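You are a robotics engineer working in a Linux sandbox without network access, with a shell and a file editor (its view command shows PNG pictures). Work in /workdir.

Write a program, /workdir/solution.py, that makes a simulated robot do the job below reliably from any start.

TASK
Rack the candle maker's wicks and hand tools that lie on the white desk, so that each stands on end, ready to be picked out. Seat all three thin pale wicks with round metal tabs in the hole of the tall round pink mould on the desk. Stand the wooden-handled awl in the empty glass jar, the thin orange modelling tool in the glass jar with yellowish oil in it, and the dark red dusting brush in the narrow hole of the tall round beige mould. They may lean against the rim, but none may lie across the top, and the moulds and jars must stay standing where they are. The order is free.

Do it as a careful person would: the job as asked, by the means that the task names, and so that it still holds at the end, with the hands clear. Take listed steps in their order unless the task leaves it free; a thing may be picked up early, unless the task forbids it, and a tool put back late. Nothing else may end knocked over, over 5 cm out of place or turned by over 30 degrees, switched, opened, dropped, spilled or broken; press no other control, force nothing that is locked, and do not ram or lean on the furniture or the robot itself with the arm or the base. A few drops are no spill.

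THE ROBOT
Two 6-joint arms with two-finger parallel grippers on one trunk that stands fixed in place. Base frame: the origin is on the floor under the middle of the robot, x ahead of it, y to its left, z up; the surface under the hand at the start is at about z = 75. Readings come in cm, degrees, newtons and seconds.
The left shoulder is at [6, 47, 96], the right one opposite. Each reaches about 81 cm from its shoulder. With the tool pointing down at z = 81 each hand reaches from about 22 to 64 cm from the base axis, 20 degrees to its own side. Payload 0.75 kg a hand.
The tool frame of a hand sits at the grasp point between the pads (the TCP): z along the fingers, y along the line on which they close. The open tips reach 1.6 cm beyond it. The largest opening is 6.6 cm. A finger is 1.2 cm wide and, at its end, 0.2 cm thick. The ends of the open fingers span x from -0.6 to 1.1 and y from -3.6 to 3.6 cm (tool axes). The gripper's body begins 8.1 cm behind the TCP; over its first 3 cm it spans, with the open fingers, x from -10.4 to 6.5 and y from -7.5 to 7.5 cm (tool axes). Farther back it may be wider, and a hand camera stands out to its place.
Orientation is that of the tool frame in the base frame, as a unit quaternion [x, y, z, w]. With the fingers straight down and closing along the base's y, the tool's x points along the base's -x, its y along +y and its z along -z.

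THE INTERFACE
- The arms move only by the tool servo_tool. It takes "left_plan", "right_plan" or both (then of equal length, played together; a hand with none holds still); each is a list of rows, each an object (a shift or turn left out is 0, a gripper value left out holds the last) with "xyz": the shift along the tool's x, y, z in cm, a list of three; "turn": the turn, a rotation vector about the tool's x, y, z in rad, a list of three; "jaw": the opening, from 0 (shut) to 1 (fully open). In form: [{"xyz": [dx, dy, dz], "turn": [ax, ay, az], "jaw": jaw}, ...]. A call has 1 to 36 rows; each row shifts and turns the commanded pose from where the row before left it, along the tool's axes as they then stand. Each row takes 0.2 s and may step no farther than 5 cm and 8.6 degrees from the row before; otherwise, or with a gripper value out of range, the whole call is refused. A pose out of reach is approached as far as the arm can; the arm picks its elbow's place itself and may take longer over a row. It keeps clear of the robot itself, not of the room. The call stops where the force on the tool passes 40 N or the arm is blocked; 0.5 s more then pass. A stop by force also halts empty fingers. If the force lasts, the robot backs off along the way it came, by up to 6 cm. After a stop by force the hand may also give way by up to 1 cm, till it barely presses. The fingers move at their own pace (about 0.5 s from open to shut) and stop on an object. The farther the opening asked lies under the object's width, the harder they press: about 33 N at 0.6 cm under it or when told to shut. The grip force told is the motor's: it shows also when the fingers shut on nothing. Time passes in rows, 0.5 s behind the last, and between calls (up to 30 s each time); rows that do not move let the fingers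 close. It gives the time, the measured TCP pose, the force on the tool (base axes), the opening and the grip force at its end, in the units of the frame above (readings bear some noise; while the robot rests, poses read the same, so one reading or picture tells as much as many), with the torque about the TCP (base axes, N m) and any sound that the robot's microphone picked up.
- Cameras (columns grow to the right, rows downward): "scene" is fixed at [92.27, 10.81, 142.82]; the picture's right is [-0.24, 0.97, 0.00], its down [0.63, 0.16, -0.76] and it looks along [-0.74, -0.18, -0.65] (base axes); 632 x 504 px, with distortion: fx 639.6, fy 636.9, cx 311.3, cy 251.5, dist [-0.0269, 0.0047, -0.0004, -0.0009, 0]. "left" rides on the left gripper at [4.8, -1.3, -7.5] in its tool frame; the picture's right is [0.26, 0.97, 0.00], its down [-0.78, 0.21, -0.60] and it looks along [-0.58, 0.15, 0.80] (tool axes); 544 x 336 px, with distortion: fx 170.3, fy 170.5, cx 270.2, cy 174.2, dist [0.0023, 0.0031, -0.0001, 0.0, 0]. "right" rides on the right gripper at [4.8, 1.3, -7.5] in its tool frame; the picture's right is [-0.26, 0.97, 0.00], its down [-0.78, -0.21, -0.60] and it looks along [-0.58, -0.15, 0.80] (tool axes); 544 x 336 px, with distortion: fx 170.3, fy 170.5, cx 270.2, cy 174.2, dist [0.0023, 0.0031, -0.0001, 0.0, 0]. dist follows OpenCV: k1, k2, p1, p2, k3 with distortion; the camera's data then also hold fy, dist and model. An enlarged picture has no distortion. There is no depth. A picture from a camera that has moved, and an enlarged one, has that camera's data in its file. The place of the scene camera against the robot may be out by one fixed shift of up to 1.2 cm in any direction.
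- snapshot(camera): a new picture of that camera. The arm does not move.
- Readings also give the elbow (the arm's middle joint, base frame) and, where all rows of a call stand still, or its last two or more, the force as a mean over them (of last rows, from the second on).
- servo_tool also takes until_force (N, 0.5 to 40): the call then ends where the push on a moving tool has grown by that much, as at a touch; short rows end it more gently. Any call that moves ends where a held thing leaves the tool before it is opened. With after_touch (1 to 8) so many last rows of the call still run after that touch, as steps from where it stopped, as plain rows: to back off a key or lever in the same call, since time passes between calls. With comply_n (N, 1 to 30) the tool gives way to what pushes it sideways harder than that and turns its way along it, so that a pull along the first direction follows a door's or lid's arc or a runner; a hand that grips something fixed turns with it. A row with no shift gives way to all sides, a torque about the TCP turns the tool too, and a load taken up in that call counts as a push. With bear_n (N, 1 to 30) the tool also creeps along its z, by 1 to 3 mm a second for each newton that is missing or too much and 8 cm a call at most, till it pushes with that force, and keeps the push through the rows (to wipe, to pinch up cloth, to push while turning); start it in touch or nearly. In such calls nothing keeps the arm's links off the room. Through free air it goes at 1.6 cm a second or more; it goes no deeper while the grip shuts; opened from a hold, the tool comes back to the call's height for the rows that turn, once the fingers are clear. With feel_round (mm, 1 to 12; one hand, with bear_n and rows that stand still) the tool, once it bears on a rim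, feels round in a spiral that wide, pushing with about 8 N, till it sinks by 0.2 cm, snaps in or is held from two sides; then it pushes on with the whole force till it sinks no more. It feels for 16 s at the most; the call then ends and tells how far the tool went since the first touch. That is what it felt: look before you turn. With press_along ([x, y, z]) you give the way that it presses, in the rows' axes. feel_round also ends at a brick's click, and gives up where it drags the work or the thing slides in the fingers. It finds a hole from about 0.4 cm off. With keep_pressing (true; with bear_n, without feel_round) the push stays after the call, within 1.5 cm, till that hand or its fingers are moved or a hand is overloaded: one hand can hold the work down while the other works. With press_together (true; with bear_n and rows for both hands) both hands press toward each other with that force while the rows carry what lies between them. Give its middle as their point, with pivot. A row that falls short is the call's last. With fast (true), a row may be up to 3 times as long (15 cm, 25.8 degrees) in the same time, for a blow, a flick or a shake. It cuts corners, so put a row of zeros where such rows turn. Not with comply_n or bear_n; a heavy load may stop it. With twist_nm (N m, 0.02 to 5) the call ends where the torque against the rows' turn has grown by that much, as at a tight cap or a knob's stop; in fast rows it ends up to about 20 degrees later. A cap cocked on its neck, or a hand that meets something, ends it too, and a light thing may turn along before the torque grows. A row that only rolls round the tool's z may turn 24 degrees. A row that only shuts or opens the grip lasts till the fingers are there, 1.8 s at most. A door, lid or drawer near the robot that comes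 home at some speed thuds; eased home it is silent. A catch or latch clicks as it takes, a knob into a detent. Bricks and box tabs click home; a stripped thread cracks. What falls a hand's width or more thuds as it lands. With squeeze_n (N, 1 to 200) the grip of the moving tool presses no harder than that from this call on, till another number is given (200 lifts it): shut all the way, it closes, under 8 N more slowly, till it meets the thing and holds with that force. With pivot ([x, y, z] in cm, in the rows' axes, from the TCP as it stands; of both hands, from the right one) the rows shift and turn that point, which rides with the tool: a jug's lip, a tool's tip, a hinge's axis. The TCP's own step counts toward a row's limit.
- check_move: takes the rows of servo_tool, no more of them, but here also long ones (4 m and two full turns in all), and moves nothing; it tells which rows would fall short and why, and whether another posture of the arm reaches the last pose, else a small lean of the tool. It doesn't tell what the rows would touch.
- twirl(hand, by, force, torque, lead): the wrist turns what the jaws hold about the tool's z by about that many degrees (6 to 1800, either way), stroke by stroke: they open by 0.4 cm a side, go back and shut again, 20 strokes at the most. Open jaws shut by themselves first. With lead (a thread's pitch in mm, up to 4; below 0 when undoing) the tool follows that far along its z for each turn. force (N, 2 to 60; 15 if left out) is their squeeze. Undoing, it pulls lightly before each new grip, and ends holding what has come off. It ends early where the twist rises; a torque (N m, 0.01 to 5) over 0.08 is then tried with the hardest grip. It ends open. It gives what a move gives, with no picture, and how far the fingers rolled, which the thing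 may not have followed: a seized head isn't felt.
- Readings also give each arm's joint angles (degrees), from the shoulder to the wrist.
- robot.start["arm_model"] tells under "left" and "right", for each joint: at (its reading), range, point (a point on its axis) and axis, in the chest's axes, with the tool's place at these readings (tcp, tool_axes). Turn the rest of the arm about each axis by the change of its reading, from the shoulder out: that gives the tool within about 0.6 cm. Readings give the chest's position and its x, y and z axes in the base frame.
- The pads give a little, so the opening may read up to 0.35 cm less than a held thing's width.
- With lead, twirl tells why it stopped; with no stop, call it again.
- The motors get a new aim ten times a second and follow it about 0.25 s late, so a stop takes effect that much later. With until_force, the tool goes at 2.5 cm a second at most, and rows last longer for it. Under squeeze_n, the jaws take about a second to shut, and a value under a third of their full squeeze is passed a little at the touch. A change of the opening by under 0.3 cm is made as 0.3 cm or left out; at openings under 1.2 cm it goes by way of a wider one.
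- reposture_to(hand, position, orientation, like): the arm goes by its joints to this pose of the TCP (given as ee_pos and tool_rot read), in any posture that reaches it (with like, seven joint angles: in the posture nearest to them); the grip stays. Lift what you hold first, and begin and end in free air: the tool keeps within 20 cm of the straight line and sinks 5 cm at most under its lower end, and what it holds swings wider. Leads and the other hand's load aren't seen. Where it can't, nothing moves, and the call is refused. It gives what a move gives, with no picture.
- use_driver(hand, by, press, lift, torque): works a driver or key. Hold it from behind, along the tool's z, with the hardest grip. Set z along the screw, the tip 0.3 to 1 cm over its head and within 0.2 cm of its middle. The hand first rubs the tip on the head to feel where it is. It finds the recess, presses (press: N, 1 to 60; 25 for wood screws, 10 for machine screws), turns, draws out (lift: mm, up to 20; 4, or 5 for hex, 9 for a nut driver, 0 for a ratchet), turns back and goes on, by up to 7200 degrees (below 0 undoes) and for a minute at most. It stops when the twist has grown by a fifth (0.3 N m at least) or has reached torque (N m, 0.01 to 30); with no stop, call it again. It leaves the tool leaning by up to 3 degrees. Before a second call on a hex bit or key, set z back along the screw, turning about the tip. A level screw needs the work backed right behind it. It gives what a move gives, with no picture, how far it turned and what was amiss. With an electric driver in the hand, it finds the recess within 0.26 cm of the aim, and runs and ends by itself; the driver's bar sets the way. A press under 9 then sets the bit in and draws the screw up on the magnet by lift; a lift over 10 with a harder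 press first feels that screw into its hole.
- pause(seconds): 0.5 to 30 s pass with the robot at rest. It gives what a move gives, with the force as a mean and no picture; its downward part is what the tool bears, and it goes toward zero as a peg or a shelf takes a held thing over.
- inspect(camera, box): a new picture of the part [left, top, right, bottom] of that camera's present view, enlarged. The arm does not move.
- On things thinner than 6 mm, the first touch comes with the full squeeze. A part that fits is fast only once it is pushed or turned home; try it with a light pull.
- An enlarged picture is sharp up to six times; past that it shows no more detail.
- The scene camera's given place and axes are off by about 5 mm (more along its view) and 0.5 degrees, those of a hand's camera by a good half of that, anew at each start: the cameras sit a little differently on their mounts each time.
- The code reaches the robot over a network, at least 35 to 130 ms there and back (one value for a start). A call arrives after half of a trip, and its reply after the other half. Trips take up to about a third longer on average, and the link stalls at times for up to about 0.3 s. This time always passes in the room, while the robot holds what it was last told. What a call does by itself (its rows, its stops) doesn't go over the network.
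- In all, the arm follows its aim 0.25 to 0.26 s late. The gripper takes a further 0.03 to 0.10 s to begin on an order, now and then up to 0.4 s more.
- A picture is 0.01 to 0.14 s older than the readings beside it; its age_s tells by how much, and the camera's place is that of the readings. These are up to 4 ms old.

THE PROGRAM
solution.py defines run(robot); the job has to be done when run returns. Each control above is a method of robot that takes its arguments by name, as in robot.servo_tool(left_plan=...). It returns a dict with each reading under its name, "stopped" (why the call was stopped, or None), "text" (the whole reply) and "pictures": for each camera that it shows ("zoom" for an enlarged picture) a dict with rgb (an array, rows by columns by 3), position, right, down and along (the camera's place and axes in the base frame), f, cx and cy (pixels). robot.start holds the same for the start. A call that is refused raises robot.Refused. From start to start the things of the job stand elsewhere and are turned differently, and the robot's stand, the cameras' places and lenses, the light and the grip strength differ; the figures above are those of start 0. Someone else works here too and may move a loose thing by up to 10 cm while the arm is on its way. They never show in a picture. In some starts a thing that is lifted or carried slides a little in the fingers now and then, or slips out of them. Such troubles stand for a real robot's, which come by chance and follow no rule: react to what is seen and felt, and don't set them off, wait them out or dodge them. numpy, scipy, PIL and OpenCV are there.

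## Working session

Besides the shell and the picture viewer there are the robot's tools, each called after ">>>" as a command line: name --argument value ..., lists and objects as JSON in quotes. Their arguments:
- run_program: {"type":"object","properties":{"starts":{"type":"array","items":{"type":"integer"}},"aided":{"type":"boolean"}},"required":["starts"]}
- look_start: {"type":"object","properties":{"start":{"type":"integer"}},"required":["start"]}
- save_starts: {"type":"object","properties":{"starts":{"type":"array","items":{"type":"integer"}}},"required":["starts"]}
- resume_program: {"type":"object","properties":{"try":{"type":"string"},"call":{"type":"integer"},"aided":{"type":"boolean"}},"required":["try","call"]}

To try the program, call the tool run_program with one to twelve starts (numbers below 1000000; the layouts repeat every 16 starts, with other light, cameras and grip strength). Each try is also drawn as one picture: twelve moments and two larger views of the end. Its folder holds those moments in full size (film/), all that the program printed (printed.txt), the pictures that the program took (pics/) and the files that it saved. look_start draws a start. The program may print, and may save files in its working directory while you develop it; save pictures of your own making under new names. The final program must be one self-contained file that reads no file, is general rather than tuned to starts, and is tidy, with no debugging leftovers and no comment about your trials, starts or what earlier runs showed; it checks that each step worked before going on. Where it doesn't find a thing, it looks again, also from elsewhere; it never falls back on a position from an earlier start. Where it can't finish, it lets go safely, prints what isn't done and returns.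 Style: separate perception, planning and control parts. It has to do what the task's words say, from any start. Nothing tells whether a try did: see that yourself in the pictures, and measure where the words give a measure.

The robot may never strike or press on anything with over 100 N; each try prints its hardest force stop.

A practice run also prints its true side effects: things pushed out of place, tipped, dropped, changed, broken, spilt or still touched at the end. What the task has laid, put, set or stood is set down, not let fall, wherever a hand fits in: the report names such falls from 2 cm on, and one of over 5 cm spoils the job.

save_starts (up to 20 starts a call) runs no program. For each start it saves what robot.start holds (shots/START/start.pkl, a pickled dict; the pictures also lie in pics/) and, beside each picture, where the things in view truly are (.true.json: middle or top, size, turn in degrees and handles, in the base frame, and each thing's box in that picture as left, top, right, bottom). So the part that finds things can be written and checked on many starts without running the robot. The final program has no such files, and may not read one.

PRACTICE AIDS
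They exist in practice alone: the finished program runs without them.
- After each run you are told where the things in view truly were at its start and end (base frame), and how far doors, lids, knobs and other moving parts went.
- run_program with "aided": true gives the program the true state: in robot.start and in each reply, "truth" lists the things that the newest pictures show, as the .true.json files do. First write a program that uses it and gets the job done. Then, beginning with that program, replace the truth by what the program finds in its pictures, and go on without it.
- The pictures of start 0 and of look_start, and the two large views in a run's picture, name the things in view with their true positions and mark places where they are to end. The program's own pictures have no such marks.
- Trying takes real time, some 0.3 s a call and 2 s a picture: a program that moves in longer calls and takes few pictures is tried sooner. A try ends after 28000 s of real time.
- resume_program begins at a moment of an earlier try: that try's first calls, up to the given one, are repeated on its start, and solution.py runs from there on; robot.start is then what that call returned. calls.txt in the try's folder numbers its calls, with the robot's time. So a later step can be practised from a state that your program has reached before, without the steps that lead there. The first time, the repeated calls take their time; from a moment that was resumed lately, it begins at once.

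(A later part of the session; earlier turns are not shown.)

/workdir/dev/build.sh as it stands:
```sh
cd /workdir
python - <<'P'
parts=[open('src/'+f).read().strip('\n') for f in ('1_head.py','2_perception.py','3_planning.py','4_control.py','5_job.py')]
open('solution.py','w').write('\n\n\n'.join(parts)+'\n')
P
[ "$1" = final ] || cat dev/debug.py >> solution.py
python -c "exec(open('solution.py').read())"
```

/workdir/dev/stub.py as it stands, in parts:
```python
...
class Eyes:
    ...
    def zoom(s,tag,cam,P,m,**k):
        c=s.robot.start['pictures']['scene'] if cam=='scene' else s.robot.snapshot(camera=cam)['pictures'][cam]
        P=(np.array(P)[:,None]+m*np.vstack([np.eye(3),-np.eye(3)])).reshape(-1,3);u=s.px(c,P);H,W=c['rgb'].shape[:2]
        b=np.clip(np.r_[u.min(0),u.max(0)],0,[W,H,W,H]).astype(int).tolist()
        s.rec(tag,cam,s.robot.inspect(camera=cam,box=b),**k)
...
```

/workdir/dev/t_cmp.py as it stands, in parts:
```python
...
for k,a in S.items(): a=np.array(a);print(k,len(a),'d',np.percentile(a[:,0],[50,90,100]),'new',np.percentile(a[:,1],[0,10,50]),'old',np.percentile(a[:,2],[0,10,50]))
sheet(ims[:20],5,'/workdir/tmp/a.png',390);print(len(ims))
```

>>> run_program --starts '[200,201,202,203,204,205,206,207,208,211,214,215]' --aided false

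```text
start 200: the program ran to its end; ended at 537 s after 663 calls; force stops 0; side effects: none; picture: runs/030_start200/film.png
truly, at the start (base frame, cm): tabbed wick middle [27.0, 25.0, 75.3], turned -90.0 degrees; tall pink tulip mould middle [47.5, 27.8, 78.0], turned -65.0 degrees; tabbed wick middle [37.0, 17.0, 75.4], turned -90.0 degrees; tabbed wick middle [27.0, 33.0, 75.3], turned -90.0 degrees; wooden awl middle [29.5, 6.6, 75.7], turned 162.0 degrees; empty candle jar middle [44.0, 4.0, 78.4], turned -90.0 degrees; orange modelling tool middle [32.1, -8.1, 75.5], turned -104.0 degrees; empty candle jar middle [52.3, 17.2, 78.4], turned 82.0 degrees; dusting brush middle [26.4, -9.3, 75.6], turned 98.0 degrees; tall rosebud mould middle [48.2, -12.0, 78.0], turned -117.0 degrees
truly, at the end (base frame, cm): tabbed wick middle [48.2, 27.4, 82.0], turned 25.0 degrees; tall pink tulip mould middle [47.5, 27.8, 78.0], turned -65.0 degrees; tabbed wick middle [46.9, 28.0, 82.0], turned 109.0 degrees; tabbed wick middle [48.0, 29.5, 82.0], turned -80.0 degrees; wooden awl middle [45.5, 4.1, 81.2], turned -179.0 degrees; empty candle jar middle [44.0, 4.0, 78.4], turned -90.0 degrees; orange modelling tool middle [54.9, 17.8, 82.4], turned -170.0 degrees; empty candle jar middle [52.3, 17.2, 78.4], turned 82.0 degrees; dusting brush middle [51.6, -10.0, 84.9], turned 33.0 degrees; tall rosebud mould middle [48.2, -12.0, 78.0], turned -117.0 degrees
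truly, parts that move: fan button slides from 0 (shut) to 2 (open) mm: -0 at the start, -0 to -0 on the way, -0 at the end; fan rotor turns from 0 (shut) to 360 (open) degrees: 0 at the start, 0 to 0 on the way, 0 at the end; dial turns from 0 (shut) to 355 (open) degrees: 0 at the start, 0 to 0 on the way, 0 at the end; wick case lid turns from 0 (shut) to 125 (open) degrees: -0 at the start, -0 to -0 on the way, -0 at the end
Trying again: the wick can't be made out over the pink mould
Trying again: the wick is not where it was seen
Trying again: the wick is not where it was seen
Trying again: the left arm can't go that way
All wicks and tools stand in their holders.

start 201: the program ran to its end; ended at 597 s after 670 calls; force stops 0; side effects: none; picture: runs/030_start201/film.png
truly, at the start (base frame, cm): tabbed wick middle [27.0, 20.0, 75.3], turned -90.0 degrees; tall pink tulip mould middle [40.6, 23.8, 78.0], turned -111.0 degrees; tabbed wick middle [37.0, 12.0, 75.4], turned -90.0 degrees; tabbed wick middle [27.0, 28.0, 75.3], turned -90.0 degrees; wooden awl middle [28.8, 5.8, 75.7], turned -171.0 degrees; empty candle jar middle [44.0, -1.0, 78.4], turned -90.0 degrees; orange modelling tool middle [30.5, -8.0, 75.5], turned -173.0 degrees; empty candle jar middle [51.5, 12.1, 78.4], turned 102.0 degrees; dusting brush middle [35.3, -36.3, 75.6], turned -32.0 degrees; tall rosebud mould middle [50.1, -19.4, 78.0], turned 167.0 degrees; warming plate cord middle [59.9, -24.0, 75.7]
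truly, at the end (base frame, cm): tabbed wick middle [39.7, 23.2, 82.0], turned 101.0 degrees; tall pink tulip mould middle [40.6, 23.8, 78.0], turned -111.0 degrees; tabbed wick middle [41.1, 23.3, 82.0], turned -54.0 degrees; wooden awl middle [45.3, -0.5, 81.2], turned -143.0 degrees; empty candle jar middle [44.1, -1.3, 78.4], turned -93.0 degrees; orange modelling tool middle [53.9, 13.4, 82.4], turned -150.0 degrees; empty candle jar middle [51.5, 12.1, 78.4], turned 102.0 degrees; dusting brush middle [46.2, -18.7, 84.8], turned 168.0 degrees; tall rosebud mould middle [50.1, -19.4, 78.0], turned 167.0 degrees; small weighing cup middle [16.5, 67.5, 77.3], turned -90.0 degrees
truly, parts that move: fan button slides from 0 (shut) to 2 (open) mm: -0 at the start, -0 to -0 on the way, -0 at the end; fan rotor turns from 0 (shut) to 360 (open) degrees: 0 at the start, 0 to 0 on the way, 0 at the end; dial turns from 0 (shut) to 355 (open) degrees: 0 at the start, 0 to 0 on the way, 0 at the end
Trying again: the wick can't be made out over the pink mould
Trying again: stopped in row 23 (left hand): the held thing left the tool; the commanded pose is now the measured one
Trying again: the awl can't be made out over the empty jar
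All wicks and tools stand in their holders.

start 202: the program ran to its end; ended at 531 s after 592 calls; force stops 0; side effects: none; picture: runs/030_start202/film.png
truly, at the start (base frame, cm): tabbed wick middle [27.0, 20.0, 75.3], turned -90.0 degrees; tall pink tulip mould middle [54.2, 23.5, 78.0], turned 104.0 degrees; tabbed wick middle [37.0, 12.0, 75.4], turned -90.0 degrees; tabbed wick middle [27.0, 28.0, 75.3], turned -90.0 degrees; wooden awl middle [26.1, -8.1, 75.7], turned -96.0 degrees; empty candle jar middle [44.0, -1.0, 78.4], turned -90.0 degrees; orange modelling tool middle [35.0, -0.3, 75.5], turned 77.0 degrees; empty candle jar middle [51.5, 13.7, 78.4], turned -111.0 degrees; dusting brush middle [40.3, -37.2, 75.6], turned -8.0 degrees; tall rosebud mould middle [52.1, -11.3, 78.0], turned -21.0 degrees; warming plate cord middle [59.9, -24.0, 75.7]
truly, at the end (base frame, cm): tabbed wick middle [55.9, 24.5, 82.0], turned 137.0 degrees; tall pink tulip mould middle [54.2, 23.5, 78.0], turned 105.0 degrees; tabbed wick middle [53.0, 25.0, 81.5], turned -128.0 degrees; tabbed wick middle [55.5, 24.1, 82.0], turned -162.0 degrees; wooden awl middle [45.0, -2.2, 81.2], turned 110.0 degrees; empty candle jar middle [44.0, -1.0, 78.4], turned -90.0 degrees; orange modelling tool middle [51.5, 16.0, 82.5], turned 87.0 degrees; empty candle jar middle [51.5, 13.3, 78.4], turned -111.0 degrees; dusting brush middle [50.5, -14.9, 84.8], turned -114.0 degrees; tall rosebud mould middle [52.1, -11.3, 78.0], turned -21.0 degrees; warming plate cord middle [59.9, -24.0, 75.7]
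truly, parts that move: fan rotor turns from 0 (shut) to 360 (open) degrees: 0 at the start, 0 to 0 on the way, 0 at the end; fan button slides from 0 (shut) to 2 (open) mm: -0 at the start, -0 to -0 on the way, -0 at the end; dial turns from 0 (shut) to 355 (open) degrees: 0 at the start, 0 to 0 on the way, 0 at the end; wick case lid turns from 0 (shut) to 125 (open) degrees: -0 at the start, -0 to -0 on the way, -0 at the end
Trying again: the wick caught on its way in
All wicks and tools stand in their holders.

start 203: the program ran to its end; ended at 737 s after 843 calls; force stops 0; side effects: none; picture: runs/030_start203/film.png
truly, at the start (base frame, cm): tabbed wick middle [32.0, 25.0, 75.3], turned -90.0 degrees; tall pink tulip mould middle [54.6, 25.6, 78.0], turned 164.0 degrees; tabbed wick middle [42.0, 17.0, 75.4], turned -90.0 degrees; tabbed wick middle [32.0, 33.0, 75.3], turned -90.0 degrees; wooden awl middle [30.2, -4.2, 75.7], turned -105.0 degrees; empty candle jar middle [47.3, -6.6, 78.4], turned -13.0 degrees; orange modelling tool middle [49.6, 4.0, 75.5], turned 6.0 degrees; empty candle jar middle [50.0, 13.0, 78.4], turned -90.0 degrees; dusting brush middle [39.9, -18.9, 75.6], turned 9.0 degrees; tall rosebud mould middle [55.2, -18.8, 78.0], turned -132.0 degrees
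truly, at the end (base frame, cm): tabbed wick middle [55.2, 25.6, 82.0], turned 48.0 degrees; tall pink tulip mould middle [54.6, 25.6, 78.0], turned 164.0 degrees; tabbed wick middle [54.2, 27.4, 82.0], turned -145.0 degrees; tabbed wick middle [54.0, 25.3, 82.0], turned -57.0 degrees; wooden awl middle [48.6, -5.7, 81.2], turned -136.0 degrees; empty candle jar middle [47.3, -6.6, 78.4], turned -13.0 degrees; orange modelling tool middle [52.4, 14.3, 82.5], turned -156.0 degrees; empty candle jar middle [50.0, 13.0, 78.4], turned -90.0 degrees; dusting brush middle [51.8, -20.7, 84.9], turned -153.0 degrees; tall rosebud mould middle [55.2, -18.8, 78.0], turned -132.0 degrees
truly, parts that move: fan button slides from 0 (shut) to 2 (open) mm: -0 at the start, -0 to -0 on the way, -0 at the end; fan rotor turns from 0 (shut) to 360 (open) degrees: 0 at the start, 0 to 0 on the way, 0 at the end; dial turns from 0 (shut) to 355 (open) degrees: 0 at the start, 0 to 0 on the way, 0 at the end; sprung tweezer leaf turns from 0 (shut) to 6 (open) degrees: -0 at the start, -0 to -0 on the way, -0 at the end
Trying again: the wick is not where it was seen
Trying again: the left hand finds no way to the pink mould
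Trying again: the left hand finds no way to the pink mould
Trying again: the left hand finds no way to the pink mould
Trying again: the left hand finds no way to the pink mould
Trying again: the left hand finds no way to the pink mould
Trying again: the left hand finds no way to the pink mould
Trying again: the left hand finds no way to the pink mould
Trying again: the left hand finds no way to the pink mould
Trying again: the left hand finds no way to the pink mould
Trying again: the left hand finds no way to the pink mould
All wicks and tools stand in their holders.

start 204: the program ran to its end; ended at 451 s after 523 calls; force stops 0; side effects: none; picture: runs/030_start204/film.png
truly, at the start (base frame, cm): tabbed wick middle [27.0, 20.0, 75.3], turned -90.0 degrees; tall pink tulip mould middle [43.8, 21.1, 78.0], turned 163.0 degrees; tabbed wick middle [37.0, 12.0, 75.4], turned -90.0 degrees; tabbed wick middle [27.0, 28.0, 75.3], turned -90.0 degrees; wooden awl middle [35.7, 20.9, 75.7], turned 99.0 degrees; empty candle jar middle [49.4, -3.7, 78.4], turned 95.0 degrees; orange modelling tool middle [31.0, -3.8, 75.5], turned -147.0 degrees; empty candle jar middle [53.2, 16.9, 78.4], turned -174.0 degrees; dusting brush middle [39.5, -25.5, 75.6], turned 1.0 degrees; tall rosebud mould middle [43.7, -16.6, 78.0], turned 86.0 degrees; warming plate cord middle [59.9, -24.0, 75.7]
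truly, at the end (base frame, cm): tabbed wick middle [43.5, 21.7, 82.0], turned -161.0 degrees; tall pink tulip mould middle [43.8, 21.1, 78.0], turned 163.0 degrees; tabbed wick middle [44.6, 20.7, 82.0], turned -71.0 degrees; tabbed wick middle [43.3, 20.4, 82.0], turned 156.0 degrees; wooden awl middle [50.9, -4.0, 81.2], turned 173.0 degrees; empty candle jar middle [49.4, -3.7, 78.4], turned 95.0 degrees; orange modelling tool middle [55.9, 16.6, 82.4], turned 179.0 degrees; empty candle jar middle [53.2, 16.9, 78.4], turned -174.0 degrees; dusting brush middle [42.0, -20.1, 84.9], turned -113.0 degrees; tall rosebud mould middle [43.7, -16.6, 78.0], turned 86.0 degrees
truly, parts that move: fan button slides from 0 (shut) to 2 (open) mm: -0 at the start, -0 to -0 on the way, -0 at the end; warming plate minus key slides from 0 (shut) to 2 (open) mm: -0 at the start, -0 to -0 on the way, -0 at the end; fan rotor turns from 0 (shut) to 360 (open) degrees: 0 at the start, 0 to 0 on the way, 0 at the end; warming plate plus key slides from 0 (shut) to 2 (open) mm: -0 at the start, -0 to -0 on the way, -0 at the end; dial turns from 0 (shut) to 355 (open) degrees: 0 at the start, 0 to 0 on the way, 0 at the end; wick case lid turns from 0 (shut) to 125 (open) degrees: -0 at the start, -0 to -0 on the way, -0 at the end
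All wicks and tools stand in their holders.

start 205: the program ran to its end; ended at 444 s after 566 calls; force stops 0; side effects: none; picture: runs/030_start205/film.png
truly, at the start (base frame, cm): tabbed wick middle [27.0, 20.0, 75.3], turned -90.0 degrees; tall pink tulip mould middle [41.9, 22.3, 78.0], turned 168.0 degrees; tabbed wick middle [37.0, 12.0, 75.4], turned -90.0 degrees; tabbed wick middle [27.0, 28.0, 75.3], turned -90.0 degrees; wooden awl middle [28.8, 4.8, 75.7], turned 39.0 degrees; empty candle jar middle [51.4, -1.3, 78.4], turned 7.0 degrees; orange modelling tool middle [33.1, -11.1, 75.5], turned -73.0 degrees; empty candle jar middle [53.2, 9.5, 78.4], turned 85.0 degrees; dusting brush middle [44.7, -28.2, 75.6], turned 38.0 degrees; tall rosebud mould middle [47.6, -16.9, 78.0], turned -92.0 degrees; warming plate cord middle [59.9, -24.0, 75.7]; warming plate middle [68.8, 26.3, 80.4], turned -88.0 degrees
truly, at the end (base frame, cm): tabbed wick middle [42.7, 21.7, 82.0], turned 25.0 degrees; tall pink tulip mould middle [41.9, 22.3, 78.0], turned 168.0 degrees; tabbed wick middle [42.9, 23.8, 82.0], turned 124.0 degrees; tabbed wick middle [41.3, 22.3, 82.0], turned -35.0 degrees; wooden awl middle [52.8, -1.8, 81.2], turned 166.0 degrees; empty candle jar middle [51.4, -1.3, 78.4], turned 7.0 degrees; orange modelling tool middle [55.9, 10.0, 82.4], turned -171.0 degrees; empty candle jar middle [53.2, 9.5, 78.4], turned 85.0 degrees; dusting brush middle [51.6, -16.5, 84.8], turned 8.0 degrees; tall rosebud mould middle [47.6, -16.9, 78.0], turned -92.0 degrees; small weighing cup middle [16.5, 67.5, 77.3], turned -90.0 degrees
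truly, parts that move: fan button slides from 0 (shut) to 2 (open) mm: -0 at the start, -0 to -0 on the way, -0 at the end; fan rotor turns from 0 (shut) to 360 (open) degrees: 0 at the start, 0 to 0 on the way, 0 at the end; wick case lid turns from 0 (shut) to 125 (open) degrees: -0 at the start, -0 to -0 on the way, -0 at the end; dial turns from 0 (shut) to 355 (open) degrees: 0 at the start, 0 to 0 on the way, 0 at the end
All wicks and tools stand in their holders.

start 206: the program ran to its end; ended at 444 s after 532 calls; force stops 0; side effects: none; picture: runs/030_start206/film.png
truly, at the start (base frame, cm): tabbed wick middle [32.0, 20.0, 75.3], turned -90.0 degrees; tall pink tulip mould middle [52.8, 23.4, 78.0], turned 14.0 degrees; tabbed wick middle [42.0, 12.0, 75.4], turned -90.0 degrees; tabbed wick middle [32.0, 28.0, 75.3], turned -90.0 degrees; wooden awl middle [31.6, 9.7, 75.7], turned 72.0 degrees; empty candle jar middle [49.0, -4.4, 78.4], turned 74.0 degrees; orange modelling tool middle [36.3, -5.4, 75.5], turned -147.0 degrees; empty candle jar middle [56.7, 8.9, 78.4], turned -75.0 degrees; dusting brush middle [32.8, -22.5, 75.6], turned 38.0 degrees; tall rosebud mould middle [54.4, -15.4, 78.0], turned 87.0 degrees; warming plate middle [73.8, 26.3, 80.4], turned -88.0 degrees; warming plate cord middle [64.9, -24.0, 75.7]
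truly, at the end (base frame, cm): tabbed wick middle [51.5, 24.8, 82.0], turned -126.0 degrees; tall pink tulip mould middle [52.8, 23.4, 78.0], turned 14.0 degrees; tabbed wick middle [53.2, 23.9, 82.0], turned -23.0 degrees; tabbed wick middle [52.9, 22.6, 82.0], turned -128.0 degrees; wooden awl middle [49.4, -5.9, 81.2], turned 96.0 degrees; empty candle jar middle [49.0, -4.4, 78.4], turned 74.0 degrees; orange modelling tool middle [57.4, 11.5, 82.4], turned -99.0 degrees; empty candle jar middle [56.7, 8.9, 78.4], turned -75.0 degrees; dusting brush middle [52.4, -18.8, 84.8], turned -121.0 degrees; tall rosebud mould middle [54.4, -15.4, 78.0], turned 87.0 degrees
truly, parts that move: fan rotor turns from 0 (shut) to 360 (open) degrees: 0 at the start, 0 to 0 on the way, 0 at the end; fan button slides from 0 (shut) to 2 (open) mm: -0 at the start, -0 to -0 on the way, -0 at the end; dial turns from 0 (shut) to 355 (open) degrees: 0 at the start, 0 to 0 on the way, 0 at the end; top drawer unit drawer slides from 0 (shut) to 535 (open) mm: 0 at the start, 0 to 0 on the way, 0 at the end; wick case lid turns from 0 (shut) to 125 (open) degrees: -0 at the start, -0 to -0 on the way, -0 at the end
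All wicks and tools stand in their holders.

start 207: the program ran to its end; ended at 494 s after 631 calls; force stops 0; side effects: none; picture: runs/030_start207/film.png
truly, at the start (base frame, cm): tabbed wick middle [27.0, 20.0, 75.3], turned -90.0 degrees; tall pink tulip mould middle [49.0, 23.5, 78.0], turned 70.0 degrees; tabbed wick middle [37.0, 12.0, 75.4], turned -90.0 degrees; tabbed wick middle [27.0, 28.0, 75.3], turned -90.0 degrees; wooden awl middle [26.5, 2.6, 75.7], turned -98.0 degrees; empty candle jar middle [54.2, 1.9, 78.4], turned -90.0 degrees; orange modelling tool middle [44.8, -7.7, 75.5], turned -7.0 degrees; empty candle jar middle [54.3, 11.8, 78.4], turned -82.0 degrees; dusting brush middle [37.1, -35.9, 75.6], turned -70.0 degrees; tall rosebud mould middle [50.1, -15.1, 78.0], turned 106.0 degrees
truly, at the end (base frame, cm): tabbed wick middle [49.5, 23.1, 82.0], turned 29.0 degrees; tall pink tulip mould middle [49.0, 23.5, 78.0], turned 70.0 degrees; tabbed wick middle [48.0, 23.4, 82.0], turned -161.0 degrees; tabbed wick middle [48.8, 25.3, 82.0], turned -27.0 degrees; wooden awl middle [53.7, 3.2, 81.2], turned -65.0 degrees; empty candle jar middle [54.2, 1.8, 78.4], turned -89.0 degrees; orange modelling tool middle [51.6, 11.3, 82.5], turned 8.0 degrees; empty candle jar middle [54.3, 11.8, 78.4], turned -82.0 degrees; dusting brush middle [53.0, -12.3, 84.8], turned 44.0 degrees; tall rosebud mould middle [50.1, -15.1, 78.0], turned 106.0 degrees; small weighing cup middle [16.5, 67.5, 77.3], turned -90.0 degrees
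truly, parts that move: fan button slides from 0 (shut) to 2 (open) mm: -0 at the start, -0 to -0 on the way, -0 at the end; fan rotor turns from 0 (shut) to 360 (open) degrees: 0 at the start, 0 to 0 on the way, 0 at the end; dial turns from 0 (shut) to 355 (open) degrees: 0 at the start, 0 to 0 on the way, 0 at the end; wick case lid turns from 0 (shut) to 125 (open) degrees: -0 at the start, -0 to -0 on the way, -0 at the end
Trying again: the wick can't be made out over the pink mould
Trying again: the left arm fell short of its aim
Trying again: the brush is not where it was seen
All wicks and tools stand in their holders.

start 208: the program ran to its end; ended at 451 s after 528 calls; force stops 0; side effects: none; picture: runs/030_start208/film.png
truly, at the start (base frame, cm): tabbed wick middle [27.0, 20.0, 75.3], turned -90.0 degrees; tall pink tulip mould middle [41.8, 21.4, 78.0], turned -148.0 degrees; tabbed wick middle [37.0, 12.0, 75.4], turned -90.0 degrees; tabbed wick middle [27.0, 28.0, 75.3], turned -90.0 degrees; wooden awl middle [24.3, 5.0, 75.7], turned -96.0 degrees; empty candle jar middle [50.3, -5.6, 78.4], turned -169.0 degrees; orange modelling tool middle [34.2, -11.8, 75.5], turned -89.0 degrees; empty candle jar middle [49.4, 7.4, 78.4], turned -178.0 degrees; dusting brush middle [24.8, -21.8, 75.6], turned -86.0 degrees; tall rosebud mould middle [46.7, -23.8, 78.0], turned 87.0 degrees; warming plate cord middle [59.9, -24.0, 75.7]
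truly, at the end (base frame, cm): tabbed wick middle [40.5, 20.2, 82.0], turned -154.0 degrees; tall pink tulip mould middle [41.8, 21.4, 78.0], turned -148.0 degrees; tabbed wick middle [41.5, 21.9, 82.0], turned -26.0 degrees; tabbed wick middle [42.6, 20.9, 82.0], turned -155.0 degrees; wooden awl middle [48.9, -6.2, 81.2], turned 22.0 degrees; empty candle jar middle [50.3, -5.6, 78.4], turned -169.0 degrees; orange modelling tool middle [48.7, 4.8, 82.5], turned 82.0 degrees; empty candle jar middle [49.4, 7.4, 78.4], turned -178.0 degrees; dusting brush middle [49.8, -26.2, 84.8], turned -39.0 degrees; tall rosebud mould middle [46.7, -23.8, 78.0], turned 87.0 degrees; warming plate cord middle [59.9, -24.0, 75.7]
truly, parts that move: fan rotor turns from 0 (shut) to 360 (open) degrees: 0 at the start, 0 to 0 on the way, 0 at the end; fan button slides from 0 (shut) to 2 (open) mm: -0 at the start, -0 to -0 on the way, -0 at the end; dial turns from 0 (shut) to 355 (open) degrees: 0 at the start, 0 to 0 on the way, 0 at the end; wick case lid turns from 0 (shut) to 125 (open) degrees: -0 at the start, -0 to -0 on the way, -0 at the end; warming plate minus key slides from 0 (shut) to 2 (open) mm: -0 at the start, -0 to -0 on the way, -0 at the end; warming plate plus key slides from 0 (shut) to 2 (open) mm: -0 at the start, -0 to -0 on the way, -0 at the end; red warming plate switch turns from -10 (shut) to 10 (open) degrees: -10 at the start, -10 to -10 on the way, -10 at the end
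All wicks and tools stand in their holders.

start 211: the program ran to its end; ended at 478 s after 590 calls; force stops 0; side effects: none; picture: runs/030_start211/film.png
truly, at the start (base frame, cm): tabbed wick middle [32.0, 20.0, 75.3], turned -90.0 degrees; tall pink tulip mould middle [49.6, 23.8, 78.0], turned 20.0 degrees; tabbed wick middle [42.0, 12.0, 75.4], turned -90.0 degrees; tabbed wick middle [32.0, 28.0, 75.3], turned -90.0 degrees; wooden awl middle [34.4, 4.5, 75.7], turned -176.0 degrees; empty candle jar middle [49.0, -1.0, 78.4], turned -90.0 degrees; orange modelling tool middle [36.4, -10.3, 75.5], turned -91.0 degrees; empty candle jar middle [57.8, 3.8, 78.4], turned -157.0 degrees; dusting brush middle [43.0, -32.0, 75.6], turned -145.0 degrees; tall rosebud mould middle [44.9, -12.8, 78.0], turned 7.0 degrees
truly, at the end (base frame, cm): tabbed wick middle [50.2, 23.5, 82.0], turned 83.0 degrees; tall pink tulip mould middle [49.6, 23.8, 78.0], turned 20.0 degrees; tabbed wick middle [49.1, 24.4, 82.0], turned -135.0 degrees; tabbed wick middle [49.8, 24.2, 82.1], turned 114.0 degrees; wooden awl middle [50.5, -1.4, 81.2], turned 170.0 degrees; empty candle jar middle [49.0, -1.0, 78.4], turned -90.0 degrees; orange modelling tool middle [58.2, 6.4, 82.5], turned -95.0 degrees; empty candle jar middle [57.9, 3.7, 78.4], turned -157.0 degrees; dusting brush middle [40.8, -12.5, 84.8], turned 177.0 degrees; tall rosebud mould middle [44.9, -12.6, 78.0], turned 11.0 degrees; small weighing cup middle [21.5, 67.5, 77.3], turned -90.0 degrees
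truly, parts that move: fan button slides from 0 (shut) to 2 (open) mm: -0 at the start, -0 to -0 on the way, -0 at the end; fan rotor turns from 0 (shut) to 360 (open) degrees: 0 at the start, 0 to 0 on the way, 0 at the end; dial turns from 0 (shut) to 355 (open) degrees: 0 at the start, 0 to 0 on the way, 0 at the end
Trying again: the wick is not where it was seen
Trying again: the wick is not where it was seen
Trying again: the right arm can't go that way
All wicks and tools stand in their holders.

start 214: the program ran to its end; ended at 444 s after 520 calls; force stops 0; side effects: none; picture: runs/030_start214/film.png
truly, at the start (base frame, cm): tabbed wick middle [27.0, 25.0, 75.3], turned -90.0 degrees; tall pink tulip mould middle [52.5, 28.8, 78.0], turned -105.0 degrees; tabbed wick middle [37.0, 17.0, 75.4], turned -90.0 degrees; tabbed wick middle [27.0, 33.0, 75.3], turned -90.0 degrees; wooden awl middle [28.9, 4.5, 75.7], turned 0.0 degrees; empty candle jar middle [52.3, 2.5, 78.4], turned -44.0 degrees; orange modelling tool middle [37.5, -9.2, 75.5], turned -81.0 degrees; empty candle jar middle [53.3, 14.4, 78.4], turned -76.0 degrees; dusting brush middle [35.2, -34.0, 75.6], turned -129.0 degrees; tall rosebud mould middle [46.3, -10.0, 78.0], turned 129.0 degrees; warming plate cord middle [59.9, -19.0, 75.7]
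truly, at the end (base frame, cm): tabbed wick middle [53.2, 29.0, 82.0], turned -117.0 degrees; tall pink tulip mould middle [52.5, 28.8, 78.0], turned -105.0 degrees; tabbed wick middle [52.2, 28.2, 82.0], turned 153.0 degrees; tabbed wick middle [51.2, 30.1, 82.0], turned 153.0 degrees; wooden awl middle [53.7, 2.1, 81.2], turned 162.0 degrees; empty candle jar middle [52.3, 2.5, 78.4], turned -44.0 degrees; orange modelling tool middle [55.0, 12.3, 82.4], turned 128.0 degrees; empty candle jar middle [53.3, 14.4, 78.4], turned -76.0 degrees; dusting brush middle [49.8, -12.0, 84.8], turned -28.0 degrees; tall rosebud mould middle [46.3, -10.0, 78.0], turned 129.0 degrees
truly, parts that move: fan button slides from 0 (shut) to 2 (open) mm: -0 at the start, -0 to -0 on the way, -0 at the end; fan rotor turns from 0 (shut) to 360 (open) degrees: 0 at the start, 0 to 0 on the way, 0 at the end; wick case lid turns from 0 (shut) to 125 (open) degrees: -0 at the start, -0 to -0 on the way, -0 at the end; dial turns from 0 (shut) to 355 (open) degrees: 0 at the start, 0 to 0 on the way, 0 at the end
All wicks and tools stand in their holders.

start 215: the program ran to its end; ended at 564 s after 702 calls; force stops 1, the hardest at 40 N; side effects: none; picture: runs/030_start215/film.png
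truly, at the start (base frame, cm): tabbed wick middle [27.0, 25.0, 75.3], turned -90.0 degrees; tall pink tulip mould middle [42.8, 28.1, 78.0], turned -115.0 degrees; tabbed wick middle [37.0, 17.0, 75.4], turned -90.0 degrees; tabbed wick middle [27.0, 33.0, 75.3], turned -90.0 degrees; wooden awl middle [24.6, -6.9, 75.7], turned -93.0 degrees; empty candle jar middle [44.0, 4.0, 78.4], turned -90.0 degrees; orange modelling tool middle [36.3, -10.9, 75.5], turned -85.0 degrees; empty candle jar middle [51.2, 13.6, 78.4], turned -160.0 degrees; dusting brush middle [41.4, -32.5, 75.6], turned -86.0 degrees; tall rosebud mould middle [47.6, -9.2, 78.0], turned -177.0 degrees
truly, at the end (base frame, cm): tabbed wick middle [43.4, 27.7, 82.0], turned 151.0 degrees; tall pink tulip mould middle [42.8, 28.1, 78.0], turned -115.0 degrees; tabbed wick middle [41.0, 28.1, 82.0], turned 138.0 degrees; tabbed wick middle [43.1, 29.9, 82.0], turned -165.0 degrees; wooden awl middle [45.4, 3.6, 81.2], turned 166.0 degrees; empty candle jar middle [44.0, 4.0, 78.4], turned -90.0 degrees; orange modelling tool middle [53.9, 13.8, 82.4], turned -173.0 degrees; empty candle jar middle [51.2, 13.6, 78.4], turned -160.0 degrees; dusting brush middle [51.3, -7.7, 84.8], turned 23.0 degrees; tall rosebud mould middle [47.6, -9.2, 78.0], turned -177.0 degrees
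truly, parts that move: fan button slides from 0 (shut) to 2 (open) mm: -0 at the start, -0 to -0 on the way, -0 at the end; fan rotor turns from 0 (shut) to 360 (open) degrees: 0 at the start, 0 to 0 on the way, 0 at the end; dial turns from 0 (shut) to 355 (open) degrees: 0 at the start, 0 to 0 on the way, 0 at the end; wick case lid turns from 0 (shut) to 125 (open) degrees: -0 at the start, -0 to -0 on the way, -0 at the end
Trying again: the wick can't be made out over the pink mould
Trying again: stopped in row 1 (left hand): the force on the tool passed its limit at 40 N (the readings are from after the stop); the commanded pose is now the measured one
Trying again: the brush is not where it was seen
Trying again: the wick can't be made out over the pink mould
All wicks and tools stand in their holders.
```

View /workdir/runs/030_start201/film.png

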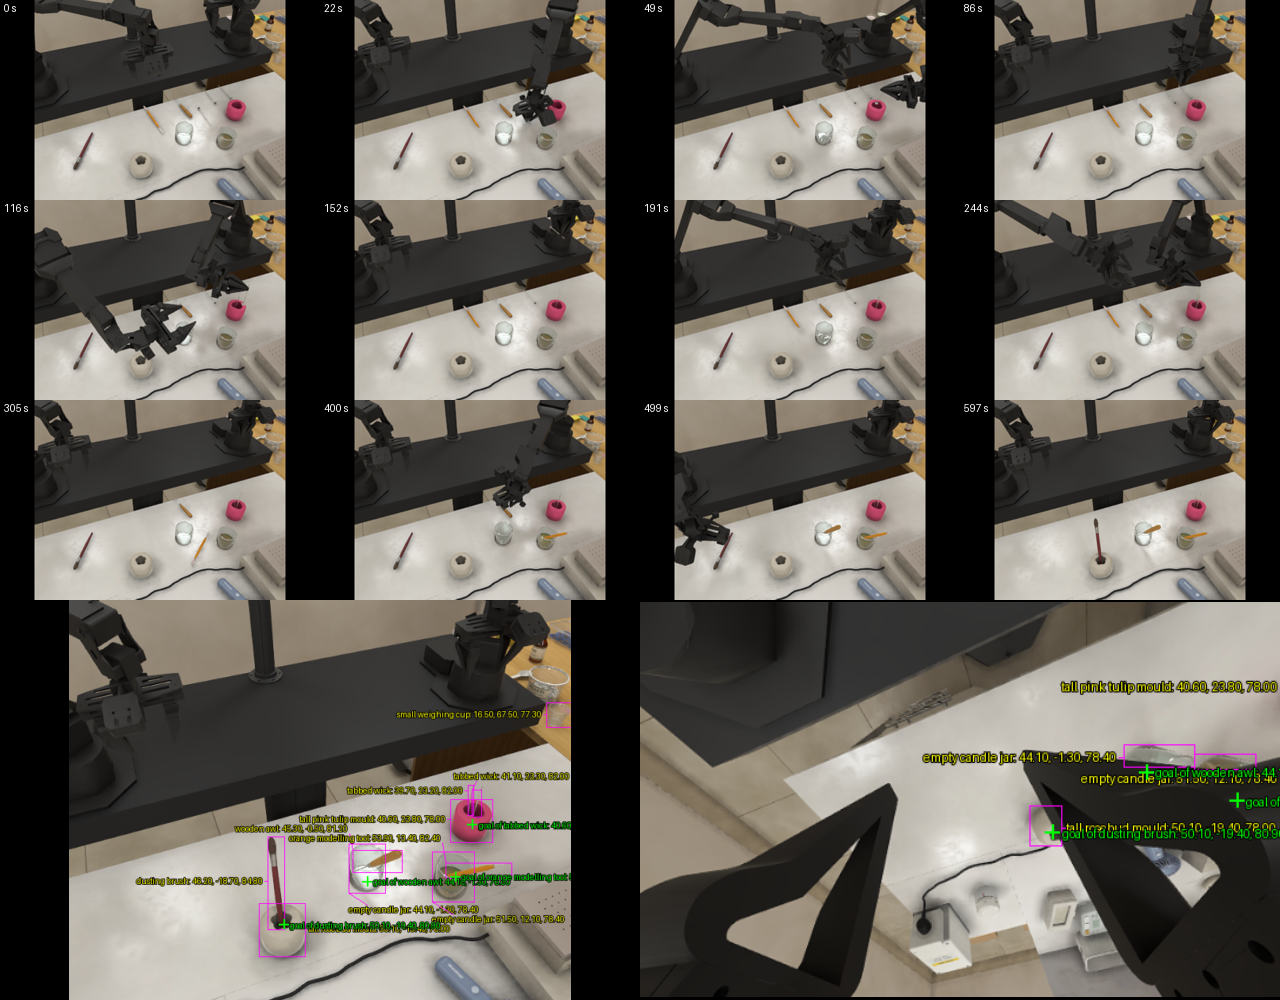

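```bash
cd /workdir && cat > dev/pinkend.py <<'E'
import sys,glob,os,cv2,numpy as np
# the last close pictures of the pink mould in each run
ims=[]
n=int(sys.argv[2])
for run in sorted(glob.glob('/workdir/runs/'+sys.argv[1])):
    F=sorted(glob.glob(run+'/pics/*zoom.png'),key=lambda f:int(os.path.basename(f).split('_')[0]))[::-1]
    got=[]
    for f in F:
        im=cv2.imread(f);s=im[::4,::4].astype(float)
        m=(s[...,2]>1.7*s[...,1]+8)&(s[...,0]>1.1*s[...,1])
        h,w=m.shape
        if m.mean()>0.10 and m[h//3:2*h//3,w//3:2*w//3].mean()>0.15:
            k=400/max(im.shape[:2]);im=cv2.resize(im,None,fx=k,fy=k,interpolation=cv2.INTER_AREA);o=np.zeros((400,400,3),np.uint8);o[:im.shape[0],:im.shape[1]]=im
            cv2.putText(o,os.path.basename(run)[9:]+' '+os.path.basename(f)[:-9],(4,20),0,0.7,(255,0,0),2);got.append(o)
            if len(got)==n: break
    ims+=got[::-1]
C=int(sys.argv[3])
while len(ims)%C: ims.append(np.zeros((400,400,3),np.uint8))
cv2.imwrite('/workdir/tmp/a.png',np.vstack([np.hstack(ims[i:i+C]) for i in range(0,len(ims),C)]))
E
python dev/pinkend.py 030_start201 8 4
```

```text
(no output)
```

View /workdir/tmp/a.png

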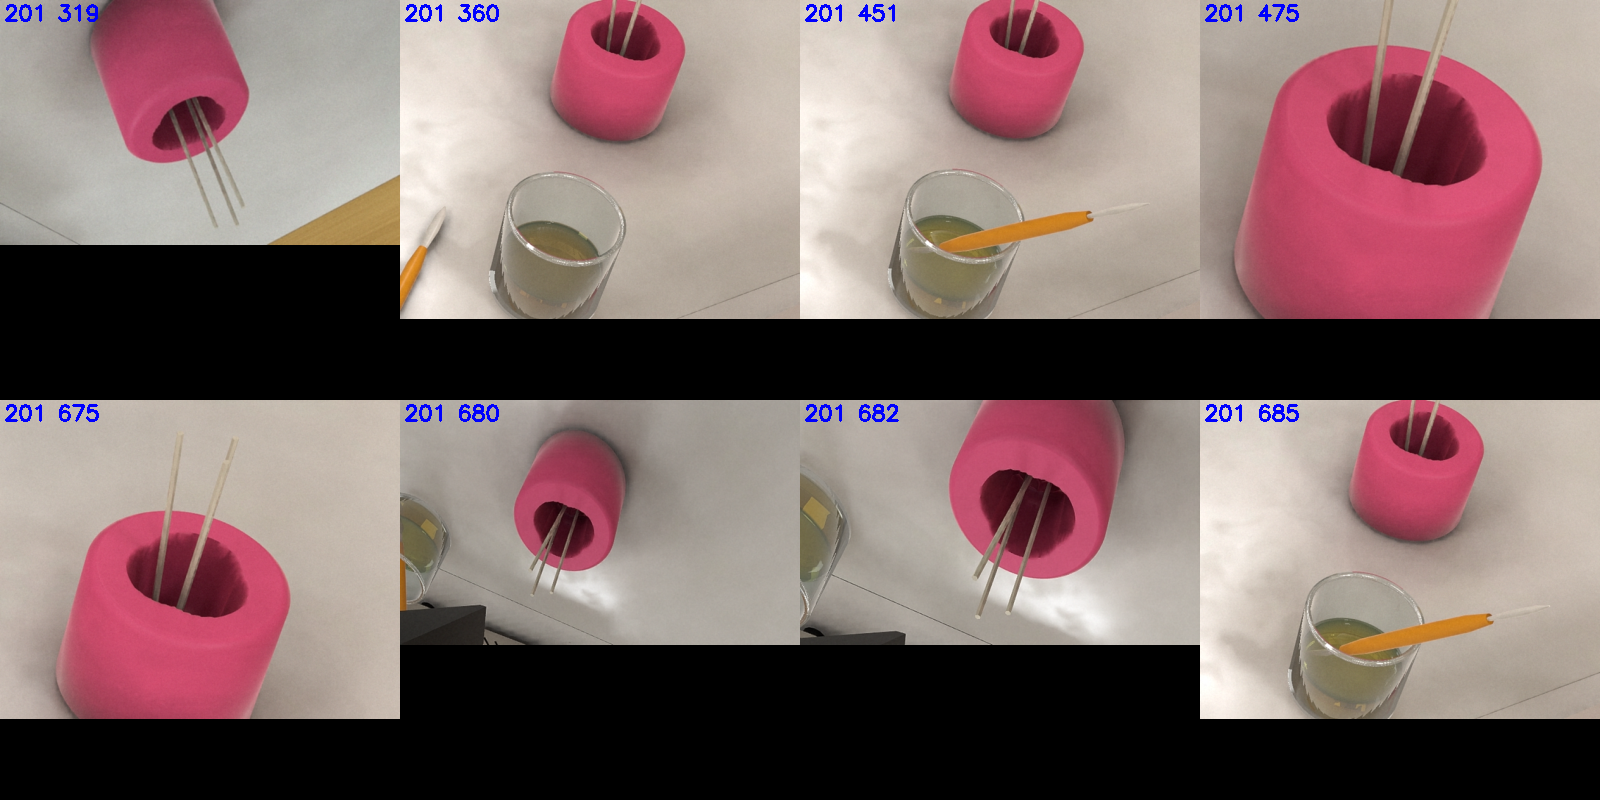

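```bash
cd /workdir && cp solution.py tmp/final_v1.py && sh dev/build.sh
```

```text
(no output)
```

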